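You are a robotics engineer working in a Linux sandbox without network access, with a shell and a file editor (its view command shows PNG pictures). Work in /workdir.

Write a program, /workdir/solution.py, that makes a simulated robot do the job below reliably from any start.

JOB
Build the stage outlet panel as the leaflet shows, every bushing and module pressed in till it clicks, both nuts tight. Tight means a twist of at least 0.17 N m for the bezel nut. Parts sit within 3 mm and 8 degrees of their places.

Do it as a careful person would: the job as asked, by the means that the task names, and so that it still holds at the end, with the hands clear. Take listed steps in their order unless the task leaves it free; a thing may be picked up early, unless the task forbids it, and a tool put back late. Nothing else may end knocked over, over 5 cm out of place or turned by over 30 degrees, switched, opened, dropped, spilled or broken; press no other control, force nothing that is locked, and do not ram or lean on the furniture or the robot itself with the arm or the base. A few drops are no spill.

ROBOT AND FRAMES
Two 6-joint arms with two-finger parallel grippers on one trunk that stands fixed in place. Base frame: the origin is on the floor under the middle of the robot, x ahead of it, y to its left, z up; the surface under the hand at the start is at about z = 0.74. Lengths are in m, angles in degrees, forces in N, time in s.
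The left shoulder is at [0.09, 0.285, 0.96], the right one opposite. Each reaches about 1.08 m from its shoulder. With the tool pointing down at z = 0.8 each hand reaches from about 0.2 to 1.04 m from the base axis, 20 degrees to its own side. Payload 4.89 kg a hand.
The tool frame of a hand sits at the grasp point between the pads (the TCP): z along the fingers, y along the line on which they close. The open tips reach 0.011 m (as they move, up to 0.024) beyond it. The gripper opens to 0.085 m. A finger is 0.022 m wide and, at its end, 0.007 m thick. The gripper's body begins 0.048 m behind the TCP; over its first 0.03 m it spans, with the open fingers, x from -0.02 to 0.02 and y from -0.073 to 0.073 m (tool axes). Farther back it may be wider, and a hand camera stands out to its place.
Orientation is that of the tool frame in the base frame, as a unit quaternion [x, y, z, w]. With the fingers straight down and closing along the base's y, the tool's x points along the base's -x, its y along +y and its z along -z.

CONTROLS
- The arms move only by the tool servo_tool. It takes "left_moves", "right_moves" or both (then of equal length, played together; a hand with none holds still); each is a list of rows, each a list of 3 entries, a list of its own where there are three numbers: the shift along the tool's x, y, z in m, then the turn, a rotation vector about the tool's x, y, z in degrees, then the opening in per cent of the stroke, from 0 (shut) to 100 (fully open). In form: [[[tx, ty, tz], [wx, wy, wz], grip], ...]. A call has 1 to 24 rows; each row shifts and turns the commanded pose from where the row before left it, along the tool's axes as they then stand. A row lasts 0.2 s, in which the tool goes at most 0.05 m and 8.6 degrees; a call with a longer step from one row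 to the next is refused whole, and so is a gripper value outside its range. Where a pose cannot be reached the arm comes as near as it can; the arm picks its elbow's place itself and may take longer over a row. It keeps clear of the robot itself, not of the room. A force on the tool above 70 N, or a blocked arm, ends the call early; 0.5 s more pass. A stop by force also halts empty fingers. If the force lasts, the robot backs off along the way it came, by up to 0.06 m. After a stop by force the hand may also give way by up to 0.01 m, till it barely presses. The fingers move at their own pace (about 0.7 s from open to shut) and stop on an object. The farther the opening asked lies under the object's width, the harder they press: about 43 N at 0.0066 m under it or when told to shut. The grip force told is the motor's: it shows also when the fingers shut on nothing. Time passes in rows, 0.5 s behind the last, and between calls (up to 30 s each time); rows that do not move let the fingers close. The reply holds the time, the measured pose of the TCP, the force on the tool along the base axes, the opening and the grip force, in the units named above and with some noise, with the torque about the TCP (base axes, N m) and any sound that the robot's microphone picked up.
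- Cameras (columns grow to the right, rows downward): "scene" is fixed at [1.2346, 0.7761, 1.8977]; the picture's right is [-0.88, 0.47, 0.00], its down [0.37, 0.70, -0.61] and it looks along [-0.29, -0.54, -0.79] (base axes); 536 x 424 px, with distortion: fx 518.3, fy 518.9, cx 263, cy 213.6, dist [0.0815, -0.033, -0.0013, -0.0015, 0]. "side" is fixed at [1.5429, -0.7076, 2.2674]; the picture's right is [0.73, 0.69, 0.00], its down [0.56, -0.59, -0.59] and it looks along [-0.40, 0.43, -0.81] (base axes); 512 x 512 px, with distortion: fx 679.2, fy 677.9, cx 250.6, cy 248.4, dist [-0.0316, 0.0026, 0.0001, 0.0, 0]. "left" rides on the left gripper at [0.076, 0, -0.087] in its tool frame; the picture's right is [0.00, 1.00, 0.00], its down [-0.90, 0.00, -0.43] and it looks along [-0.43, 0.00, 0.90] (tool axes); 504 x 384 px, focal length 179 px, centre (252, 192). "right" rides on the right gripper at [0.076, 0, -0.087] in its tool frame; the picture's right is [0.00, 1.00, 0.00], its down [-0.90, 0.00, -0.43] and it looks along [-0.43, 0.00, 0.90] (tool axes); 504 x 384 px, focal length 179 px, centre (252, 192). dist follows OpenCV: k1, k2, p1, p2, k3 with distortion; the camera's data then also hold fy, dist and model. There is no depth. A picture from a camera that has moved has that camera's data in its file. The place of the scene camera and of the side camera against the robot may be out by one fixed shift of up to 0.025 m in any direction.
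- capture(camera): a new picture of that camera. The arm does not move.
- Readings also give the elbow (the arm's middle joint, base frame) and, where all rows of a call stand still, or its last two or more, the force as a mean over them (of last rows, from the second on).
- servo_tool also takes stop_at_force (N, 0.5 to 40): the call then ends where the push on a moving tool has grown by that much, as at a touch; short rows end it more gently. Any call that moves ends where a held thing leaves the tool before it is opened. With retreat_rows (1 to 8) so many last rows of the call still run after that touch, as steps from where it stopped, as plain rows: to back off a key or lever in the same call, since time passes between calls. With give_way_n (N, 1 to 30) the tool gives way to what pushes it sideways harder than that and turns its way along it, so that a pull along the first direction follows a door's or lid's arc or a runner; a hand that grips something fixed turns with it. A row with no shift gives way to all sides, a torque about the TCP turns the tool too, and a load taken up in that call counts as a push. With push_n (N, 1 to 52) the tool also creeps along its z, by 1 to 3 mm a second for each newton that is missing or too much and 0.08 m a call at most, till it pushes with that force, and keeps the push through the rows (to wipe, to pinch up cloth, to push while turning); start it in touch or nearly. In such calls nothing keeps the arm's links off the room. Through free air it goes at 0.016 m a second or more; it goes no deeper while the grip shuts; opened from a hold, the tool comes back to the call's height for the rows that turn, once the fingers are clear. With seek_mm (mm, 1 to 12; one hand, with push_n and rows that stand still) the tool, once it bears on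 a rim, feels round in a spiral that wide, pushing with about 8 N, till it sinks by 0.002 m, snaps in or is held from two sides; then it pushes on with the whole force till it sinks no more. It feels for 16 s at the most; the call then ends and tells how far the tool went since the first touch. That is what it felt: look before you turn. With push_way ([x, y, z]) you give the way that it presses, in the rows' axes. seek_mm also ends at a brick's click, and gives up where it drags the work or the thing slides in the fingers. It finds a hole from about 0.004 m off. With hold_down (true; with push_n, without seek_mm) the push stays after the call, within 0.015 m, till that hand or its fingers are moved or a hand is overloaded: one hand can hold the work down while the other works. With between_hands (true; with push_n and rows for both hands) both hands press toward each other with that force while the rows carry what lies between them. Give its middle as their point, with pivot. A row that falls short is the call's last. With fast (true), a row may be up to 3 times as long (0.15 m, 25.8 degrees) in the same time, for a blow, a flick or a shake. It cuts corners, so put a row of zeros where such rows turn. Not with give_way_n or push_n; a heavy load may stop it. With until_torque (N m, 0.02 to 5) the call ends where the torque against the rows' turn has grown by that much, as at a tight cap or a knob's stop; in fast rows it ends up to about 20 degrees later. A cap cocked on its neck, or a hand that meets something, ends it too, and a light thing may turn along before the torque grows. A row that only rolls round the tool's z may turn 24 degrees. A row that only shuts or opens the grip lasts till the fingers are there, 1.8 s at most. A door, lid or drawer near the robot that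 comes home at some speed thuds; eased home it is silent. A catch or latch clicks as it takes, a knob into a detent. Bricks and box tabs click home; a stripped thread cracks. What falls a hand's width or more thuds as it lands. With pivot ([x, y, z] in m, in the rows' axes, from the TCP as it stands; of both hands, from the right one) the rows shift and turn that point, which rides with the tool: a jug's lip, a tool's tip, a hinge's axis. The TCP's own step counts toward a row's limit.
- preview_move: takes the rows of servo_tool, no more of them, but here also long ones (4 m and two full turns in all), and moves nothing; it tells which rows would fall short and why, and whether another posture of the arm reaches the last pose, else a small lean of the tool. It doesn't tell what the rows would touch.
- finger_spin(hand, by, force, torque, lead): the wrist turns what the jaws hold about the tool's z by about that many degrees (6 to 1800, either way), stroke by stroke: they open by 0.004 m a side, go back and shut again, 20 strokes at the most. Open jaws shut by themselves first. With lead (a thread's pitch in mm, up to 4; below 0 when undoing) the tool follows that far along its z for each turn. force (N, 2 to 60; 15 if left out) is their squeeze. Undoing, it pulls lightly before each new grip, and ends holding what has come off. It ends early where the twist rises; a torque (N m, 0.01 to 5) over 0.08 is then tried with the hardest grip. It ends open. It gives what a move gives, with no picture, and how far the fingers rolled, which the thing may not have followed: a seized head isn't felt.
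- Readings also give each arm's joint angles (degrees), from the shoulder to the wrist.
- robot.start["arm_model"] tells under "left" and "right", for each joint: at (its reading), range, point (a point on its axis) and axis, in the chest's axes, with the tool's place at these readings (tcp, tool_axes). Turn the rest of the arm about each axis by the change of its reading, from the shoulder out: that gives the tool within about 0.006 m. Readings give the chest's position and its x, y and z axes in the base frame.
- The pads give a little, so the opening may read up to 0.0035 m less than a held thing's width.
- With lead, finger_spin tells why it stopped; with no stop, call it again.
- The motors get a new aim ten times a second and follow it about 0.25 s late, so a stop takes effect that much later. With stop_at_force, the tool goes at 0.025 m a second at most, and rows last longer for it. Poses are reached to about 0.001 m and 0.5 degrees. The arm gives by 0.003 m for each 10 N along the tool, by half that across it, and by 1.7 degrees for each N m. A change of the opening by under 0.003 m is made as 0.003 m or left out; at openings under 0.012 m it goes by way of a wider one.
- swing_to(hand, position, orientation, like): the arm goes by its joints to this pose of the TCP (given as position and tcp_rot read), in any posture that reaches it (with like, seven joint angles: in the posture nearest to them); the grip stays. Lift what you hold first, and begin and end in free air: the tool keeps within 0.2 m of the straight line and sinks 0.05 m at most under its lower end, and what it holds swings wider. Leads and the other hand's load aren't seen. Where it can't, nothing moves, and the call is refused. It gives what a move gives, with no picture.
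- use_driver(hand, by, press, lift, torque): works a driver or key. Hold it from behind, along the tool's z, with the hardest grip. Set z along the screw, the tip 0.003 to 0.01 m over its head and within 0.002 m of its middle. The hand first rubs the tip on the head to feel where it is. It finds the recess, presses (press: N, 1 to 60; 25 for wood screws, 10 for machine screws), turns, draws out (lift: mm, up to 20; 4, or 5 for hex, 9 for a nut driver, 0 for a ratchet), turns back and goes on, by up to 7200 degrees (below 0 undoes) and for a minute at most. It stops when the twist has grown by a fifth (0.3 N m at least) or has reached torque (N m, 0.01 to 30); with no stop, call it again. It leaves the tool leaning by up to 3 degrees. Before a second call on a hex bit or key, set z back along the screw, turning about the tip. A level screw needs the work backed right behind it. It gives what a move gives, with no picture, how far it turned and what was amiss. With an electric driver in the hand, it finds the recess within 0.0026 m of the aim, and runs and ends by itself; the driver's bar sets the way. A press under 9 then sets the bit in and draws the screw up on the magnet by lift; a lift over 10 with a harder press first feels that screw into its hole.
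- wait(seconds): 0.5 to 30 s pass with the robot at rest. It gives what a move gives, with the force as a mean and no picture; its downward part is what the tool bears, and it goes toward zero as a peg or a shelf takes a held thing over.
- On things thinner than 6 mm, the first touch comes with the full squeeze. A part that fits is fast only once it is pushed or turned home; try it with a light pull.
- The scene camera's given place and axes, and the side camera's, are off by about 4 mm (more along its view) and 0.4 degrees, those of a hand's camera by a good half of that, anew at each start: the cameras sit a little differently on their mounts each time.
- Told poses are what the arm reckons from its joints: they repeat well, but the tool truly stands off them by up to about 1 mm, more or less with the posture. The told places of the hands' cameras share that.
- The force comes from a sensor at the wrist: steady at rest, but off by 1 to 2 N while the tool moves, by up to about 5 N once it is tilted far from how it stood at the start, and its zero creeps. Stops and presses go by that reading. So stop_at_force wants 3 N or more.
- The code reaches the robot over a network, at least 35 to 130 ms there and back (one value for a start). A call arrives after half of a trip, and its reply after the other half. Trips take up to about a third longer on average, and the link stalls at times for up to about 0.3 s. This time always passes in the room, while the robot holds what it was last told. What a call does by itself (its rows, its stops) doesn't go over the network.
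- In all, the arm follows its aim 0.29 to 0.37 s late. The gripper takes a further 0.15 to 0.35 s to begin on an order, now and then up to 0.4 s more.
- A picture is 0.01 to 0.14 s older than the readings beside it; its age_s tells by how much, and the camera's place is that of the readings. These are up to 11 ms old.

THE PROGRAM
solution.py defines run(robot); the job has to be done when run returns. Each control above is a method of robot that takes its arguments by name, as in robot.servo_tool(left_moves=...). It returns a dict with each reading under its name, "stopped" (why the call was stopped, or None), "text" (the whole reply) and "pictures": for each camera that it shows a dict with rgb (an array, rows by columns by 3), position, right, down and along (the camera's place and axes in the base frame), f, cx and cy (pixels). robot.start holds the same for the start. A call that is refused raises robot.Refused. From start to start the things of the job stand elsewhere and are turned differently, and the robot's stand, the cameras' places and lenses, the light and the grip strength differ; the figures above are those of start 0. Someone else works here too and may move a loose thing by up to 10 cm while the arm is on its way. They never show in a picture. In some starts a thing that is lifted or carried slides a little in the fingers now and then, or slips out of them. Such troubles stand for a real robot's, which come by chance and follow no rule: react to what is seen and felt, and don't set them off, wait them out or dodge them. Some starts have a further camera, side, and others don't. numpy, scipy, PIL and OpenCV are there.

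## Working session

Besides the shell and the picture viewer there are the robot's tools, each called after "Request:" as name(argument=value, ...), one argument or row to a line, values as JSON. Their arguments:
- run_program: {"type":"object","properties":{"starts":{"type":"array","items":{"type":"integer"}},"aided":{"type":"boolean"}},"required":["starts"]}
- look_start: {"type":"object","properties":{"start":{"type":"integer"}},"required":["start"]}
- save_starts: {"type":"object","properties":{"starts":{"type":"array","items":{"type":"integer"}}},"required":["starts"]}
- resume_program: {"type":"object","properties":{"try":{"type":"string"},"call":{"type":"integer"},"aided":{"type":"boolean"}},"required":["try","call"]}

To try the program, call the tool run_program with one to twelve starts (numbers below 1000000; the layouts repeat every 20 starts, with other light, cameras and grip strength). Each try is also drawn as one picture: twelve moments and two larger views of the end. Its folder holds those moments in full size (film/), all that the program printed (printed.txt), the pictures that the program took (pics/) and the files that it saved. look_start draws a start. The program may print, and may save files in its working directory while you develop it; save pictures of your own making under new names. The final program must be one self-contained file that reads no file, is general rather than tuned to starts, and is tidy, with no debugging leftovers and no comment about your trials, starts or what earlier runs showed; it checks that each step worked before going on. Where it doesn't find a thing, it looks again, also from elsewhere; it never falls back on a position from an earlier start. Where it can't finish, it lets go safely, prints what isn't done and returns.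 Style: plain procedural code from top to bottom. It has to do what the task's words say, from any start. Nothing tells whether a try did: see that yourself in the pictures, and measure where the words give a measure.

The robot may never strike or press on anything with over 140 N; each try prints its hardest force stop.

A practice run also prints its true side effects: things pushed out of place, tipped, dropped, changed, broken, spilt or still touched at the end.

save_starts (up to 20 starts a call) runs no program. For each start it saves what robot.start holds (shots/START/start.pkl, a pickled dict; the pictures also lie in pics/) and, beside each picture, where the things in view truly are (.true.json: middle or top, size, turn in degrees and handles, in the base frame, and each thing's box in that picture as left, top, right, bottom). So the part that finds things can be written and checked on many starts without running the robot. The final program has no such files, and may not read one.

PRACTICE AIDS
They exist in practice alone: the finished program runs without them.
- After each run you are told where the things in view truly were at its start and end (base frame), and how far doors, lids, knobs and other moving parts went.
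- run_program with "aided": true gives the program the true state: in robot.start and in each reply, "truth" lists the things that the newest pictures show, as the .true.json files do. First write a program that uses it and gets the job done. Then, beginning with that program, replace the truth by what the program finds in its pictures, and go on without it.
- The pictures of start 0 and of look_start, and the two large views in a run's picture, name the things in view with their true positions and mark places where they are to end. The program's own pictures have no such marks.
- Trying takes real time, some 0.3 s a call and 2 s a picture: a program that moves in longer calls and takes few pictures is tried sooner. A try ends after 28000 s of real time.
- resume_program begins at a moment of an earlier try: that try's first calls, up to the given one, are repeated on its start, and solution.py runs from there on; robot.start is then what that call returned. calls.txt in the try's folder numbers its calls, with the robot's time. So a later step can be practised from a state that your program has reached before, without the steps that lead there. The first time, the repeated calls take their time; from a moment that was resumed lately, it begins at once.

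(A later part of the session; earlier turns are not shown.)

```bash
cd /workdir && cat src/60_planning.py src/70_looking.py
```

```text
# ------------------------------------------------------------------ planning

def things(kind):
    return [thing for thing in state["things"] if thing["kind"] == kind]


def loose():
    """The parts that are neither built in nor in the hand."""
    return [t for t in state["things"] if t["kind"] in COUNTS and not t.get("placed") and t is not state["held"]]


def around(thing):
    """The models and poses of the things near one."""
    return [(MODELS[t["kind"]], t["pose"]) for t in state["things"]
            if t is not thing and norm(t["pose"][:3, 3] - thing["pose"][:3, 3]) < 200]


def room(points, skip=None):
    """How far the points keep from the table and from everything known on it, up to 30."""
    gap = min(30, points[:, 2].min() - state["table"])
    for thing in state["things"]:
        if thing is not skip:
            model = MODELS[thing["kind"]]
            local = apply(inv(thing["pose"]), points)
            bounds = np.max([[abs(p[5]) + p[1] / 2, abs(p[6]) + p[2] / 2, p[4]] for p in model], axis=0) + max(gap, 0)
            near = (abs(local[:, :2]) < bounds[:2]).all(1) & (local[:, 2] < bounds[2])
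            if near.any():
                gap = min(gap, distance(model, thing["pose"], points[near]).min())
    return gap


def strain(hand, pose):
    """How awkward a pose is for the arm; infinite where it is out of reach or too near the leaflet or the box."""
    bearing, stretch, links = arm_posture(hand, pose)
    turn = abs(tool_coordinates(hand, pose)[3] - bearing)
    if stretch > 808 or turn > 165 or min(b[2] - radius for _, b, radius in links) < state["table"] + 25:
        return np.inf
    gap, points = 99, np.linspace([link[0] for link in links], [link[1] for link in links], 20).reshape(-1, 3)
    for kind, model in (("leaflet", MODELS["leaflet"]), ("box", [block(140, 220, 0, RIM)])):
        for thing in things(kind):
            gap = min(gap, (distance(model, thing["pose"], points).reshape(20, -1) - [link[2] for link in links]).min())
    return np.inf if gap < 12 else 2 * ramp(stretch, 760, 808) + 3 * ramp(gap, 68, 20) + 6 * ramp(gap, 20, 12) + ramp(turn, 60, 165)


def has_tumbled(kind, pose):
    return kind in TUMBLES and tilt_of(pose) > 15


def lies_flat(kind, pose):
    return kind == "strip" and tilt_of(pose) > 38


def holds(kind, pose):
    """The ways to hold a thing that lies in a pose, as (the tool's pose in the thing's frame, width)."""
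    found, head = [], MODELS[kind][0]
    places = [(frame((x, y, z), yaw), width) for x, y, z, yaw, width in HOLDS[kind]]
    if lies_flat(kind, pose):
        face = twist([0, 0, head[4] / 2, -90 * np.sign(pose[2, 1]), 0, 0])
        places = [(face @ twist([x, 0, 0, roll, 0, 0]) @ frame((0, 0, -1.3 - abs(roll) / 3), yaw), head[4])
                  for x in (-53, 53, -43, 43) for yaw in (0, 180) for roll in (0, -8, 8, -16, 16)]
    for place, width in places:
        if has_tumbled(kind, pose):
            options = [((head[3] + head[4]) / 2 - place[2, 3], pitch, shift, 3 if abs(pitch) < 120 else 0)
                       for pitch in range(-180, 180, 9) for shift in (0, -6, 6)]
        else:
            # A pitched pad reaches lowest at one corner, so that corner is brought nearer to the middle.
            shifts = {pitch: np.clip(pitch / 4, -5, 5) for pitch in sorted(np.linspace(-62, 62, 17), key=abs)}
            options = [((11 - abs(shift)) * np.sin(np.radians(abs(pitch))), pitch, shift, 0) for pitch, shift in shifts.items()]
        for level, pitch, shift, depth in options:
            pad = frame((-shift, 0, depth - fingertip(width)))
            found.append((place @ tool_pose(0, 0, level, 0, pitch) @ pad, width))
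    return found


def hold_cost(hand, thing, pose, hold):
    """The cost of a hold on a thing that lies in a pose, and the best of the poses that are alike."""
    grasp, width = hold
    key = hand, id(thing), pose.tobytes(), grasp.tobytes()
    if key not in state["costs"]:
        best = np.inf, pose
        for turn in ALIKE.get(thing["kind"], [0]):
            at = pose @ turned(turn) @ grasp
            if at[2, 2] > -0.45 or abs(at[2, 1]) > 0.6:
                continue
            cost = (180 - tilt_of(at)) / 15 + 10 * abs(at[2, 1]) + 2 * (width > 50) + strain(hand, at) / 2
            if cost < best[0]:
                cost += strain(hand, raised(at, max(30, state["table"] + STUD_TOP + 15 - pose[2, 3]))) / 2
            if cost < best[0]:
                points = apply(raised(at, 3), hand_skin(width + 5))
                gap = room(points, thing)
                cost += np.inf if gap < 1 or points[:, 2].min() < state["table"] + 3 else 4 * ramp(gap, 4, 1)
            if cost < best[0]:
                best = cost, pose @ turned(turn)
        state["costs"][key] = best
    return state["costs"][key]


def plan_carry(thing, start, end, upright=False, bound=np.inf):
    """The best hand and hold to take a thing from one pose to another, if any costs less than the bound."""
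    best = {"cost": np.inf}
    for hold in holds(thing["kind"], start):
        for hand in SIDE:
            lean = sum(180 - tilt_of(pose @ hold[0]) for pose in (start, end) if tilt_of(pose) < 5)
            if lean / 15 < bound and not (upright and lean > 5):
                early, here = hold_cost(hand, thing, start, hold)
                if early < bound:
                    late, there = hold_cost(hand, thing, end, hold)
                    if early + late < bound:
                        bound = early + late
                        best = {"cost": bound, "hand": hand, "hold": hold, "start": here, "end": there}
    return best


def resting(thing, spot, turn):
    """The pose of a thing that lies on the table, turned as given, with its middle at a spot."""
    points = apply(turn, skin(MODELS[thing["kind"]], 2.0))
    return frame([*(spot - middle_of(MODELS[thing["kind"]], turn)[:2]), state["table"] - points[:, 2].min()]) @ turn


def free_spots(thing):
    """Places on the table where a thing can be set down, the handiest first."""
    box, half = things("box")[0]["pose"][:2, 3], np.array(MODELS[thing["kind"]][0][1:3]) / 2
    others = np.vstack([apply(t["pose"], skin(MODELS[t["kind"]], 8.0)) for t in state["things"] if t is not thing])
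    others = others[others[:, 2] < state["table"] + 60, :2]
    spots = [box + (x, y) for x in range(-180, 60, 30) for y in range(-400, 401, 40)]
    spots = [spot for spot in spots if (abs(others - spot) - np.maximum(half, 20)).max(1).min() > 18
             and is_vacant(thing["kind"], frame((*spot, state["table"])), thing)]
    return sorted(spots, key=lambda spot: norm(spot - thing["pose"][:2, 3]) + 2 * norm(spot - box))[:40:2]


def is_vacant(kind, pose, skip=None):
    """Whether no other known thing takes up that part of the table."""
    points = apply(pose, skin(MODELS[kind][:1], 5.0) * [0.7, 0.7, 1])
    for other in state["things"]:
        if other is not skip:
            prism = MODELS[other["kind"]][0]
            flat = frame(other["pose"][:3, 3], yaw_of(other["pose"]))
            if prism_distance(prism[:3] + (-99, 199) + prism[5:], apply(inv(flat), points)).min() < 0:
                return False
    return True


def plan_righting(thing):
    """A carry that stands a tumbled thing up, or else lays it where that can be done."""
    start, best = thing["pose"], {"cost": np.inf}
    side = twist([0, 0, 0, 0, -TUMBLES[thing["kind"]][0], 0])
    rolls = [0] if thing["kind"] in ALIKE else range(0, 360, 90)
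    for turns in ([turned(roll + yaw) for roll in rolls for yaw in (0, 30, 60)],
                  [turned(yaw) @ side @ turned(roll) for roll in rolls for yaw in (0, 180)],
                  [turned(yaw) @ start for yaw in range(0, 360, 60)]):
        for spot in free_spots(thing):
            for turn in turns:
                carry = plan_carry(thing, start, resting(thing, spot, turn), bound=best["cost"] - 0.5)
                best = min(best, carry, key=lambda option: option["cost"])
            if best["cost"] < 12:
                break
        if best["cost"] < np.inf:
            break
    return best


def plan(thing, goal):
    """The next carry on a thing's way to its goal, and whether it ends there."""
    if has_tumbled(thing["kind"], thing["pose"]):
        return plan_righting(thing), False
    if lies_flat(thing["kind"], thing["pose"]):
        return plan_carry(thing, thing["pose"], thing["pose"]), True
    upright = thing["kind"] == "nut"
    best = direct = plan_carry(thing, thing["pose"], goal, upright)
    cost = direct["cost"]
    for spot in free_spots(thing) if cost > 10 else []:
        stop = resting(thing, spot, turned(yaw_of(goal)))
        first = plan_carry(thing, thing["pose"], stop, bound=cost - 2)
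        if first["cost"] < np.inf:
            rest = plan_carry(thing, stop, goal, upright, cost - 2 - first["cost"])["cost"]
            if first["cost"] + 2 + min(rest, 100) < cost:
                best, cost = first, first["cost"] + 2 + min(rest, 100)
    return best, best is direct


def skyline(margin):
    """A map in steps of 4 of how high the things on the table stand, each grown by the margin."""
    heights = np.full((400, 500), state["table"] + margin)
    for thing in state["things"]:
        for prism in MODELS[thing["kind"]] if thing is not state["held"] else []:
            if prism[7] in ("solid", "plain"):
                cells = cells_of(apply(thing["pose"], skin([prism], 20.0)))
                low, high = np.maximum(np.min(cells, axis=1) - 8, 0), np.minimum(np.max(cells, axis=1) + 9, heights.shape)
                i, j = np.mgrid[low[0]:high[0], low[1]:high[1]].reshape(2, -1)
                tops = apply(inv(thing["pose"]), np.c_[4 * i, 4 * j - 1000, np.full(len(i), 1500)])
                enter, leave = crossing(prism, tops, np.tile(-1500 * thing["pose"][2, :3], (len(i), 1)), margin)
                heights[i, j] = np.maximum(heights[i, j], np.where(enter < leave, 1500 * (1 - enter), 0))
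    return heights


def cells_of(points):
    return tuple(np.clip(np.rint((points[:, :2] + [0, 1000]) / 4).astype(int), 0, (399, 499)).T)


def route(hand, stations, points, heights):
    """Poses through the stations that clear the skyline: low with a thing in the hand, else in one arch."""
    step, turn = (12, 5) if state["held"] else (25, 8)
    poses = stations[:1] + [pose for a, b in zip(stations, stations[1:]) for pose in between(hand, a, b, step, turn)[1:]]
    own = np.array([pose[2, 3] for pose in poses])
    levels = own + [(heights[cells_of(p)] - p[:, 2]).max() for p in (apply(pose, points) for pose in poses)]
    if state["held"]:
        levels = grey_closing(grey_dilation(levels, 3), 7)
    else:
        levels = np.maximum(own, grey_dilation(levels, 3))
        levels = np.minimum(np.maximum.accumulate(levels), np.maximum.accumulate(levels[::-1])[::-1])
    for floor in state["table"] + np.arange(0, 400, 15):
        way = [raised(pose, max(level, floor) - pose[2, 3]) for pose, level in zip(poses, levels)]
        if floor > levels.min() - 15 and all(strain(hand, pose) < np.inf for pose in way[1:-1]):
            return way
    return None


def travel(hand, goal, opening=None):
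    """Takes the tool to a pose clear of everything on the table, with the other arm out of the way."""
    if state["active"] not in (hand, None):
        park(state["active"])
    state["active"] = hand
    start, held = state["aim"][hand], state["held"]
    points = np.vstack([hand_skin(opening_of(hand)), hand_skin(opening or opening_of(hand))])
    span, detours = goal[:3, 3] - start[:3, 3], [[]]
    heights = skyline(min(10 if held else 16, 3 + 0.15 * norm(span[:2]) + 20 * norm(goal[:3, :3] - start[:3, :3])))
    if held:
        points = np.vstack([points, apply(held["in hand"], skin(MODELS[held["kind"]], 4.0))])
        half = (tool_coordinates(hand, start) + tool_coordinates(hand, goal)) / 2
        detours += [[tool_pose(*(half + np.r_[along * span[:2] + aside * span[1::-1] * [1, -1], 0, 0, 0, 0]))]
                    for along in (-0.2, 0.1, 0.4) for aside in (-0.5, -0.3, -0.15, 0.15, 0.3, 0.5) if norm(span[:2]) > 60]
    ways = [way for way in (route(hand, [start, *via, goal], points, heights) for via in detours) if way]
    if ways:
        way = min(ways, key=lambda way: sum(15 + apply(pose, points)[:, 2].min() - state["table"] for pose in way))
    else:
        way = route(hand, [start, tool_pose(790, 220 * SIDE[hand], max(start[2, 3], goal[2, 3])), goal], points, heights)
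    if not way:
        raise RuntimeError("the %s arm has no clear way" % hand)
    stopped = move(hand, *way, goal, opening=opening, step=20 if held else 45, still=2)
    settle(hand)
    if stopped or norm(tool(hand)[:3, 3] - goal[:3, 3]) > 6:
        raise RuntimeError("the %s arm did not get where it was sent" % hand)


def park(hand):
    state["active"] = hand
    travel(hand, rest_pose(hand))
    state["active"] = None


# ------------------------------------------------------------------ looking

def look_from(hand, x, y, z, yaw=0, lean_x=0, lean_y=0):
    """A picture from near a pose given as for the left hand; the right hand takes its mirror image."""
    side = SIDE[hand]
    for aside in range(0, 200, 15):
        pose = tool_pose(x, side * (y + aside), z + aside / 3, side * yaw, lean_x, side * lean_y)
        if strain(hand, pose) < 3.5 and room(apply(pose, hand_skin(85))) > 20:
            break
    travel(hand, pose, 85)
    return look(hand)


def look_round(point, away):
    """Up to three pictures of a point from different sides."""
    options = {hand: [] for hand in SIDE}
    for yaw, lean_x, lean_y in product((0, 70, -70, 140, -140), (-20, 0, 20, 40), (-28, 0, 28)):
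        pose = aimed_at(point, away, yaw, lean_x, lean_y)
        for hand in SIDE if room(apply(pose, hand_skin(85))) > 15 else ():
            if strain(hand, pose) < 4:
                options[hand].append((strain(hand, pose) / 8 + abs(yaw) / 800, pose))
    hand, views = max(SIDE, key=lambda name: len(options[name])), []
    for _ in options[hand][:3]:
        def merit(option):
            return min([norm(option[1][:3, 2] - view["tool"][:3, 2]) for view in views] or [-option[1][2, 2]]) - option[0]

        travel(hand, max(options[hand], key=merit)[1], 85)
        views.append(look(hand))
    return views


def survey():
    """Finds the leaflet and the box, calibrates both cameras on the box and lists the parts."""
    state["things"], views = things("leaflet"), []
    for hand in SIDE:
        move(hand, raised(tool(hand), max(0, 1100 - tool(hand)[2, 3])), tool_pose(740, 330 * SIDE[hand], 1100), still=2)
        views.append(look(hand))
    foot = candidates(views, "leaflet", (560, 0, state["table"]), (130, 250), 1)[0][1]
    state["things"], views = [{"kind": "leaflet", "pose": foot @ twist([100, 0, 5, 0, 60, 0])}], []
    for hand in ("right", "left"):
        round_box = [look_from(hand, 820, 80, 960)]
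        box = candidates(round_box, "box", (850, 0, state["table"]), (150, 200), 1)[0][1]
        state["things"] = things("leaflet") + [{"kind": "box", "pose": box}]
        x, y, z = box[0, 3], SIDE[hand] * box[1, 3], box[2, 3] + 140
        for place in ((x - 15, y + 90, z, 90), (x + 5, y + 50, z, 0, 12), (x - 15, y + 20, z, -90, 0, -25),
                      (x - 65, y + 40, z, -150), (x - 15, y + 20, z, -150, 25, -10)):
            round_box.append(look_from(hand, *place))
        state["box"][hand] = things("box")[0]["pose"] = calibrate(hand, round_box, box)
        views += round_box[:3] + [look_from(hand, *place) for place in (
            (960, 300, 920, 0, 12), (830, 330, 930), (690, 330, 930), (760, 120, 930))]
    if norm(state["box"]["left"][:3, 3] - state["box"]["right"][:3, 3]) > 5:
        raise RuntimeError("the two cameras disagree on the box")
    state["table"] = np.mean([box[2, 3] for box in state["box"].values()])
    for kind, count in COUNTS.items():
        for score, pose in candidates(views, kind, (850, 0, state["table"]), (330, 560), count + 12):
            if score > 0.35 and len(things(kind)) < count and is_vacant(kind, pose):
                pose = raised(pose, 5.5 * (kind == "strip"))
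                near = sorted(views, key=lambda view: norm(view["pose"][:3, 3] - pose[:3, 3]))[:4]
                state["things"].append({"kind": kind, "pose": fit(near, MODELS[kind], pose, (3, 3, 0, 0, 0, 3))[0]})
    if things("strip"):
        middle = np.mean([strip["pose"][:2, 3] for strip in things("strip")], axis=0)
        state["things"].append({"kind": "rack", "pose": frame((*middle, state["table"]), yaw_of(things("strip")[0]["pose"]))})
    for kind, count in COUNTS.items():
        for _ in range(count - len(things(kind))):
            state["things"].append({"kind": kind, "pose": raised(state["box"]["left"], -100), "astray": True})
    return True


def search(thing):
    """Looks for a thing that is not where it was: first round there, then all over the table."""
    kind, model, last = thing["kind"], MODELS[thing["kind"]], thing["pose"]

    def seeds(views, spot, reach):
        found = [option for level in (-18, 0, 16, 34, 50, 66) if views
                 for option in candidates(views, kind, (*spot, state["table"] + level), (reach, reach), 3)]
        return [pose for score, pose in sorted(found, key=lambda option: -option[0]) if score > 0.2]

    spots, tried = sorted(product((730, 980), range(-440, 441, 220)), key=lambda spot: norm(spot - last[:2, 3])), []
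    for spot in [last[:2, 3]] + spots:
        wide, limit = [singled_out(view, thing) for view in look_round((*spot, state["table"]), 250)], len(tried) + 2
        for seed in seeds(wide, spot, 170):
            if len(tried) < limit and all(norm(seed[:2, 3] - place) > 30 for place in tried):
                tried.append(seed[:2, 3])
                thing["pose"] = seed
                close = [singled_out(view, thing) for view in look_round(middle_of(model, seed), 115 + max(model[0][1:3]) / 2)]
                score, pose = recognise(close or wide, thing, (seeds(close, seed[:2, 3], 30) + [seed])[0])
                if score > 1.2:
                    if kind not in TUMBLES and pose[:3, 0] @ last[:3, 0] < 0:
                        pose = pose @ turned(180)
                    if tilt_of(pose) < (10 if kind in TUMBLES else 1) and abs(pose[2, 3] - state["table"]) < 3:
                        pose = frame((*pose[:2, 3], state["table"]), yaw_of(pose))
                        pose = fit(close or wide, model, pose, (3, 3, 0.3, 0, 0, 3), around(thing))[0]
                    # A thing that turns up where it was doubted is just hard to make out.
                    thing.update(pose=pose, astray=False, faint=norm(pose[:3, 3] - last[:3, 3]) < 3)
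                    return
                thing["pose"] = last
    thing["astray"] = False


def locate(thing, views):
    """Brings a thing's pose up to date, and breaks off the step if it is not where it was expected."""
    kind, model = thing["kind"], MODELS[thing["kind"]]
    plain = model[0][0] == "round" and not has_tumbled(kind, thing["pose"])
    pose, share = fit(views, model, thing["pose"], (2, 2, 0.3, 2 * (kind == "strip"), 0, 0 if plain else 3), around(thing))
    if share < (0.35 if thing.get("faint") else 0.62) or norm(pose[:3, 3] - thing["pose"][:3, 3]) > 5:
        thing["astray"] = True
        raise RuntimeError("the %s is not where it was" % kind)
    thing["pose"] = pose


def watch(view):
    """Breaks off the step if a loose thing that should be in plain sight is gone."""
    for thing in loose():
        points = apply(thing["pose"], skin(MODELS[thing["kind"]][:1], 6.0))
        if (norm(points.mean(0) - view["pose"][:3, 3]) < 260 and in_sight(view, points, around(thing)).mean() > 0.9
                and sample(singled_out(view, thing)["told apart"], project(view, points)).mean() > 0.6
                and likeness([singled_out(view, thing)], thing["kind"], thing["pose"]) < 0.1):
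            thing["astray"] = not thing.get("faint")
    if any(thing.get("astray") for thing in loose()):
        raise RuntimeError("a part has been moved")


def side_view(hand, thing):
    """A picture from the idle hand of what is held over the box. The box ties the two arms' reckonings together."""
    idle = OTHER[hand]
    move(idle, aimed_at(thing["pose"][:3, 3], 260, 0, 5, 50 * SIDE[hand]), opening=40, still=2)
    view = look(idle)
    move(idle, rest_pose(idle), still=2)
    settle(idle)
    covers = [(gripper(opening_of(hand)), tool(hand))]
    box = fit([view], MODELS["box"], state["box"][idle], (1, 1, 0.5, 0, 0, 0.2), covers + around(things("box")[0]))[0]
    view["pose"] = state["box"][hand] @ inv(box) @ view["pose"]
    view["covers"] += covers
    return view


def check_hold(hand, needed=0.45):
    """Measures how the held thing sits in the fingers, and gives the picture."""
    thing, view = state["held"], look(hand)
    if opening_of(hand) < state["grip"][hand] * 0.85 + 1.2:
        lose(hand)
    model, before = MODELS[thing["kind"]], view["tool"] @ thing["in hand"]
    thing["pose"], views = before, [view]
    # A hand's own camera sees a strip only edge-on.
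    if thing["kind"] == "strip" and thing is state["pressed"]:
        views.append(side_view(hand, thing))
    pose, share = fit(views, model, before, (0.7, 0.7, 0.15, 0.7, 0.7, 0 if model[0][0] == "round" else 1.5), around(thing))
    shift = norm(middle_of(model, pose) - middle_of(model, before))
    if share < 0.75 or shift > 1:
        tips, merit = view["tool"] @ frame((0, 0, fingertip(view["opening"]))), share + 0.08 - 0.06 * shift
        for drop, x, pitch in product((0.5, 4, 7, 10), (0, -3, 3), (0,) if thing["kind"] in TUMBLES else (0, -6, 6)):
            guess = raised(tips @ twist([x, 0, 0, 0, pitch, 0]) @ inv(tips) @ before, -drop)
            slid, agreed = fit(views, model, guess, (1, 0.5, 2, 1, 2, 0.1 if model[0][0] == "round" else 1), around(thing), tips)
            aside, tilt = (middle_of(model, slid) - middle_of(model, before))[:2], tilt_of(inv(before) @ slid)
            worth = agreed - 0.04 * norm(aside) - 0.02 * min(tilt, 4)
            if worth > merit:
                pose, share, merit = slid, agreed, worth
    if share < needed:
        raise RuntimeError("the %s sits askew in the fingers" % thing["kind"])
    if share > 0.45:
        thing["pose"], thing["in hand"] = pose, inv(view["tool"]) @ pose
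    view["covers"].append((model, thing["pose"]))
    return view
```

```bash
cd /workdir && cat src/80_handling.py src/90_job.py
```

```text
# ------------------------------------------------------------------ handling

def viewpoint(hand, at, thing, opening):
    """A pose like the one given from which the camera looks along the fingers at the thing."""
    model = MODELS[thing["kind"]]
    middle = apply(inv(at) @ thing["pose"], [0, 0, model[0][4]])
    for shift in (76, 55, 35, 15, 0):
        for back in max(40, max(model[0][1:3]) - 40) + np.arange(0, 100, 15):
            pose = at @ frame(middle - [shift, 0, back])
            if room(apply(pose, hand_skin(opening))) > 10 and strain(hand, pose) + strain(hand, raised(pose, 20)) < np.inf:
                return pose
    return raised(at, 40)


def clear_opening(thing, at, width):
    """An opening that frees a thing and leaves the fingers room."""
    for extra in (16 if has_tumbled(thing["kind"], thing["pose"]) else 10, 7):
        if room(apply(raised(at, 3), hand_skin(width + extra)), thing) > 3:
            return max(13, width + extra)
    return max(13, width + 4.5)


def pick(thing, hand, hold):
    """Takes a thing and lifts it a little. Gives False if it faces another way than planned."""
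    kind, (grasp, width) = thing["kind"], hold
    opening = clear_opening(thing, thing["pose"] @ grasp, width)
    travel(hand, viewpoint(hand, thing["pose"] @ grasp, thing, opening), opening)
    views = [look(hand)]
    locate(thing, views)
    watch(views[0])
    if kind in MARKS and not has_tumbled(kind, thing["pose"]):
        before, thing["pose"] = thing["pose"], read_face(views[0], kind, thing["pose"])
        if abs(yaw_of(inv(before) @ thing["pose"])) > 10:
            return False
    top = apply(thing["pose"], skin(MODELS[kind], 8.0))[:, 2].max()
    height = top - apply(thing["pose"] @ grasp, hand_skin(opening))[:, 2].min() + 6
    travel(hand, raised(thing["pose"] @ grasp, height))
    views.append(look(hand))
    locate(thing, views[1:])
    locate(thing, views)
    watch(views[1])
    at = thing["pose"] @ grasp
    # The fingers come down in the plane of their pads.
    move(hand, frame(height * ([0, 0, 1] - at[2, 1] * at[:3, 1])) @ at, step=10)
    if move(hand, at, step=4, still=1, stop_at_force=8) and tool(hand)[2, 3] > at[2, 3] + 2:
        thing["astray"] = True
        raise RuntimeError("the fingers met something beside the " + kind)
    move(hand, opening=max(0, width - 9), still=2)
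    if abs(opening_of(hand) - width + 1) > 3 or opening_of(hand) < 1.2:
        move(hand, opening=opening, still=2)
        thing["astray"] = True
        raise RuntimeError("the fingers missed the " + kind)
    state["held"], state["pressed"] = thing, None
    thing.update({"in hand": inv(tool(hand)) @ thing["pose"], "width": width})
    if kind != "strip" or "taken from" not in thing:
        thing["taken from"] = thing["pose"]
    # The fingers have centred it.
    thing["in hand"][1, 3] = inv(grasp)[1, 3]
    move(hand, raised(state["aim"][hand], 10), step=5, still=1)
    settle(hand)
    check_hold(hand, 0.3)
    return True


def hand_over(giver, goal):
    """Passes a strip that is held by its edges to the other hand, which takes it by its faces. Gives the rest of the carry."""
    strip, taker = state["held"], OTHER[giver]
    slant = things("box")[0]["pose"] @ twist([-60, 0, 120, 45 * SIDE[giver], 0, 0])
    offers = [slant @ turned(yaw) @ flip @ inv(strip["in hand"]) for yaw in (0, 180)
              for flip in (np.eye(4), twist([0, 0, MODELS["strip"][0][4], 180, 0, 0]))]
    offer = min(offers, key=lambda pose: strain(giver, pose) if pose[2, 2] < 0 else np.inf)
    strip["in hand"] = inv(offer) @ slant
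    travel(giver, offer)
    check_hold(giver, 0)
    options = []
    for (grasp, width), x in product(holds("strip", goal), (0, -12, 12, -24, 24)):
        hold = frame((x, 0, 0)) @ grasp, width
        gap = distance(gripper(opening_of(giver) + 10), offer, apply(slant @ hold[0], hand_skin(16))).min()
        cost, end = hold_cost(taker, strip, goal, hold)
        options.append((cost + strain(taker, slant @ hold[0]) + abs(x) / 20 + 20 * ramp(gap, 12, 0), hold, end))
    _, (grasp, width), end = min(options, key=lambda option: option[0])
    move(taker, strip["pose"] @ frame((0, 0, 70)) @ grasp, opening=16, still=2)
    settle(taker)
    pose = fit([look(taker)], MODELS["strip"], strip["pose"], (0.3, 2, 0, 0, 0, 1), axes=strip["pose"])[0]
    move(taker, pose @ grasp, step=6, still=1, stop_at_force=10)
    move(taker, opening=0, still=2)
    taken = 1.2 < opening_of(taker) < 5 and norm(tool(taker) - pose @ grasp) < 6
    idle = giver if taken else taker
    if taken:
        strip.update({"in hand": inv(tool(taker)) @ pose, "width": width})
        state["active"] = taker
    move(idle, opening=opening_of(idle) + 10, still=2)
    move(idle, state["aim"][idle] @ frame((0, 0, -90)), rest_pose(idle), step=20, still=2)
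    settle(idle)
    if not taken:
        raise RuntimeError("the other hand missed the strip")
    return {"hand": taker, "end": end}


def carry_to(hand, pose, **options):
    return move(hand, pose @ inv(state["held"]["in hand"]), still=1, **options)


def release(hand):
    """Opens the fingers and draws them off."""
    thing, state["held"] = state["held"], None
    thing["pose"] = tool(hand) @ thing["in hand"]
    move(hand, opening=clear_opening(thing, tool(hand), thing["width"]), still=2)
    move(hand, raised(state["aim"][hand], 25), step=8, still=1)
    settle(hand)


def set_down(hand, pose):
    """Puts the held thing on the table."""
    thing, state["pressed"] = state["held"], None
    travel(hand, raised(pose, 24 if thing["kind"] == "strip" else 10) @ inv(thing["in hand"]))
    check_hold(hand, 0)
    carry_to(hand, raised(pose, -2), step=2, stop_at_force=5)
    move(hand, tool(hand), step=3)
    release(hand)
    thing["pose"] = pose


def insert(hand, base, place):
    """Puts the held thing into its place on another, feeling round for it, and lets go."""
    thing = state["held"]
    kind, depth, size = thing["kind"], DEPTHS[thing["kind"]], max(MODELS[thing["kind"]][0][1:3])
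    if base["kind"] == "box":
        base["pose"] = state["box"][hand]
    travel(hand, raised(base["pose"] @ place, depth + 10) @ inv(thing["in hand"]))
    state["pressed"] = thing
    pose, share = fit([check_hold(hand)], MODELS[base["kind"]], base["pose"], (1, 1, 0.15, 0, 0, 0.4), around(base))
    if share > 0.55:
        base["pose"] = pose
    goal = base["pose"] @ place

    def height():
        return (tool(hand) @ thing["in hand"])[2, 3] - goal[2, 3]

    for count in range(32):
        reach, bearing = 0.42 * np.sqrt(count), 2.4 * count
        aim = goal @ frame((reach * np.cos(bearing), reach * np.sin(bearing), 0), reach * np.sin(1.7 * count) * 50 / size)
        carry_to(hand, raised(aim, depth + 2), step=5)
        settle(hand)
        carry_to(hand, raised(aim, depth - 4), step=1.5)
        entered = height() < depth - 2.2
        if entered:
            carry_to(hand, raised(aim, -1), step=3, stop_at_force=10)
            if height() > 3 or kind not in TUMBLES:
                check_hold(hand, 0)
            if thing.get("clicked") or height() < 3 and tilt_of(tool(hand) @ thing["in hand"]) < 500 / size:
                if kind in CLICKING:
                    press(hand, thing, 42)
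                release(hand)
                thing["pose"] = frame((*thing["pose"][:2, 3], goal[2, 3]), yaw_of(thing["pose"]))
                return locate(thing, [look(hand)])
        carry_to(hand, raised(aim, depth + 2), step=6)
        if entered or count % 4 == 0:
            check_hold(hand)
    raise RuntimeError("the %s does not go in" % kind)


def press(hand, thing, force):
    """Pushes down bit by bit till a thing clicks, then eases off."""
    level, state["pressed"] = tool(hand)[2, 3], thing
    for _ in range(force // 4):
        if thing.get("clicked") or force_on(hand)[2] > force or tool(hand)[2, 3] < level - 5:
            break
        move(hand, raised(state["aim"][hand], -3), step=4, still=1)
    move(hand, tool(hand), step=5, still=1)


def press_home(thing):
    """Presses a thing that sits in its hole with the fingertips."""
    top, opening = apply(thing["pose"], [0, 0, MODELS[thing["kind"]][0][4]]), 14 * (thing["kind"] == "bushing")
    options = []
    for hand, yaw, pitch in product(SIDE, range(0, 360, 30), (0, 10, -10, 20, -20, 30, -30)):
        at = frame(top, yaw) @ tool_pose(0, 0, 0, 0, pitch) @ frame((-11 * np.sign(pitch), 0, -fingertip(opening)))
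        if room(apply(at, hand_skin(opening)), thing) > 2:
            options.append((strain(hand, at) + strain(hand, raised(at, 50)) + abs(pitch) / 5, hand, at))
    if not options:
        raise RuntimeError("there is no room to press the " + thing["kind"])
    _, hand, at = min(options, key=lambda option: option[0])
    travel(hand, raised(at, 10), opening)
    move(hand, raised(at, -2), step=2, still=1, stop_at_force=6)
    press(hand, thing, 58)
    move(hand, raised(state["aim"][hand], 25), step=8, still=1)
    if not thing.get("clicked"):
        print("The %s was pressed hard, but no click was heard." % thing["kind"])


def screw(nut, tight):
    """Runs a nut down its stud: till it is tight, or else till just over the bezel. Tells whether it got there."""
    hand = min(SIDE, key=lambda name: strain(name, tool_pose(*nut["pose"][:3, 3] + [0, 0, 30])))
    seat, done = raised(state["box"][hand] @ nut["place"], -THREAD), False
    for count in range(8):
        gap = np.clip(nut["pose"][2, 3] - seat[2, 3], 0, THREAD)
        at = tool_pose(*seat[:2, 3], seat[2, 3] + gap + HOLDS["nut"][0][2] + fingertip(22))
        if count == 0:
            travel(hand, raised(at, 20), 30)
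        move(hand, at, opening=30, step=8, still=1)
        by = 900 if tight else np.clip(360 * (gap - 1) / PITCH, 30, 900)
        reply = note(state["robot"].finger_spin(hand=hand, by=float(by), force=20, torque=TORQUE if tight else 0.08, lead=PITCH))
        state["aim"][hand], state["grip"][hand] = tool(hand), opening_of(hand) / 0.85
        view = look(hand)
        pose, share = max((fit([view], MODELS["nut"], raised(seat, z), (0.2, 0.2, 1, 0, 0, 0)) for z in (0, 2, 4, 6)),
                          key=lambda option: option[1])
        if share < 0.5 and not tight:
            nut["astray"] = True
            raise RuntimeError("the nut is not on its stud")
        nut["pose"] = pose
        done = pose[2, 3] - seat[2, 3] < 1.7 and (not tight or "rose to the torque" in str(reply["stopped"]))
        if done:
            break
    move(hand, raised(state["aim"][hand], 25), step=8, still=1)
    return done


# ------------------------------------------------------------------ the job

def is_at(thing, goal):
    off = inv(goal) @ thing["pose"]
    yaw = min(abs(wrap(yaw_of(off) + turn)) for turn in ALIKE.get(thing["kind"], [0]))
    size = max(MODELS[thing["kind"]][0][1:3])
    return norm(off[:2, 3]) < 3 and -9 < off[2, 3] < 2.5 and tilt_of(off) < 300 / size and yaw < 7.6


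def mount(kind, base, place):
    """Takes one step toward having a thing of a kind in its place on another. Tells whether it is there."""
    goal, parts = base["pose"] @ place, [thing for thing in loose() if thing["kind"] == kind]
    for thing in parts:
        if thing.get("clicked") or is_at(thing, goal):
            thing["place"] = place
            if kind in CLICKING and not thing.get("clicked"):
                press_home(thing)
            thing["placed"] = kind != "nut" or screw(thing, False)
            return thing["placed"]

    def effort(part):
        way = norm(part["pose"][:3, 3] - goal[:3, 3]) / 100
        in_the_way = (abs(apply(inv(things("box")[0]["pose"]), part["pose"][:3, 3])[:2]) < (70, 95)).all()
        return way if in_the_way else way + min(plan_carry(part, part["pose"], goal)["cost"], 20) + 5

    for thing in sorted(parts, key=effort):
        carry, last = plan(thing, goal)
        if carry["cost"] < np.inf:
            break
    else:
        thing, carry, last = *plan_clearing(thing), False
    thing["pose"] = carry["start"]
    if pick(thing, carry["hand"], carry["hold"]):
        if lies_flat(thing["kind"], thing["pose"]):
            carry = hand_over(carry["hand"], goal)
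        if last:
            insert(carry["hand"], base, inv(base["pose"]) @ carry["end"])
        else:
            set_down(carry["hand"], carry["end"])
    return False


def plan_clearing(thing):
    """A loose neighbour that hems a thing in, and a carry that takes it away."""
    def apart(pose):
        return distance(MODELS[thing["kind"]], thing["pose"], pose[None, :3, 3])[0]

    for other in sorted((t for t in loose() if t is not thing), key=lambda t: apart(t["pose"]))[:3]:
        for spot in free_spots(other) if apart(other["pose"]) < 70 + max(MODELS[other["kind"]][0][1:3]) / 2 else []:
            stop = resting(other, spot, turned(0))
            if apart(stop) > 150 and plan_carry(other, other["pose"], stop)["cost"] < np.inf:
                return other, plan_carry(other, other["pose"], stop)
    thing["astray"] = True
    raise RuntimeError("there is no hold on the " + thing["kind"])


def free_hand():
    """After a mishap: sets down what the hand still holds, or else draws the hand back."""
    hand, thing = state["active"], state["held"]
    if thing:
        hold, pose = (inv(thing["in hand"]), thing["width"]), tool(hand) @ thing["in hand"]
        thing["pose"] = pose
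        stops = [resting(thing, spot, turned(yaw) @ (pose if tilt_of(pose) > 15 else turned(yaw_of(pose))))
                 for spot in free_spots(thing) for yaw in ((0, -45, 45, -90, 90) if thing["kind"] in TUMBLES else (0,))]
        stops = [thing["taken from"]] + (stops if thing["width"] > 5 else [])
        set_down(hand, min((hold_cost(hand, thing, stop, hold) for stop in stops), key=lambda option: option[0])[1])
    elif hand:
        move(hand, raised(state["aim"][hand], 20), step=10, still=2)
        settle(hand)


def persist(step, *arguments):
    """Repeats a step till it has worked, putting mishaps right in between. Tells whether it did."""
    mishap = False
    for _ in range(16):
        try:
            state["costs"] = {}
            if mishap:
                free_hand()
            mishap = False
            for thing in loose():
                if thing.get("astray") and not thing.get("clicked"):
                    search(thing)
            if step(*arguments):
                return True
        except (RuntimeError, state["robot"].Refused) as trouble:
            print("Trying again: %s." % trouble)
            mishap = True
    return False


def withdraw():
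    if state["held"]:
        free_hand()
    if state["active"]:
        park(state["active"])
    return True


def build():
    """Follows the leaflet. Gives the names of the steps that are not done."""
    steps = ([("bushing", "box", (0, y, FLOOR - 8)) for y in (62, -62, 0)]
             + [("strip", "box", (0, y, FLOOR)) for y in (31, -31)]
             + [(name + " plate", "box", (0, y, RIM - 6)) for name, y in (("data", 62), ("audio", 0), ("power", -62))]
             + [("audio module", "audio plate", (x, y, -12)) for x in (36, -36) for y in (-14.5, 14.5)]
             + [(name + " module", name + " plate", (x, 0, -12)) for name in ("data", "power") for x in (36, -36)]
             + [("bezel", "box", (0, 0, RIM + 4))]
             + [("nut", "box", (0, y, RIM + 14 + THREAD)) for y in (-110, 110)])
    found = persist(survey)
    for number, (kind, base, place) in enumerate(steps):
        if not (found and persist(mount, kind, things(base)[0], frame(place))):
            return [step[0] for step in steps[number:]] + ["tightening the nuts"]
    # One nut alone would lever the bezel up, so both are run down first; the first one tightened is checked again.
    first, second = sorted(things("nut"), key=lambda nut: -nut["pose"][1, 3])
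    return [] if all(persist(screw, nut, True) for nut in (first, second, first)) else ["tightening the nuts"]


def run(robot):
    state.update({"robot": robot, "readings": dict(robot.start), "things": [], "table": 740.0, "box": {},
                  "table colour": {}, "held": None, "pressed": None, "active": None,
                  "grip": {hand: 100.0 for hand in SIDE}, "mount": {hand: np.eye(4) for hand in SIDE}})
    state["aim"] = {hand: tool(hand) for hand in SIDE}
    missing = build()
    if not persist(withdraw):
        missing.append("taking the hands clear")
    print("Not done: %s." % ", ".join(missing) if missing else "The panel is built and both nuts are tight.")
```

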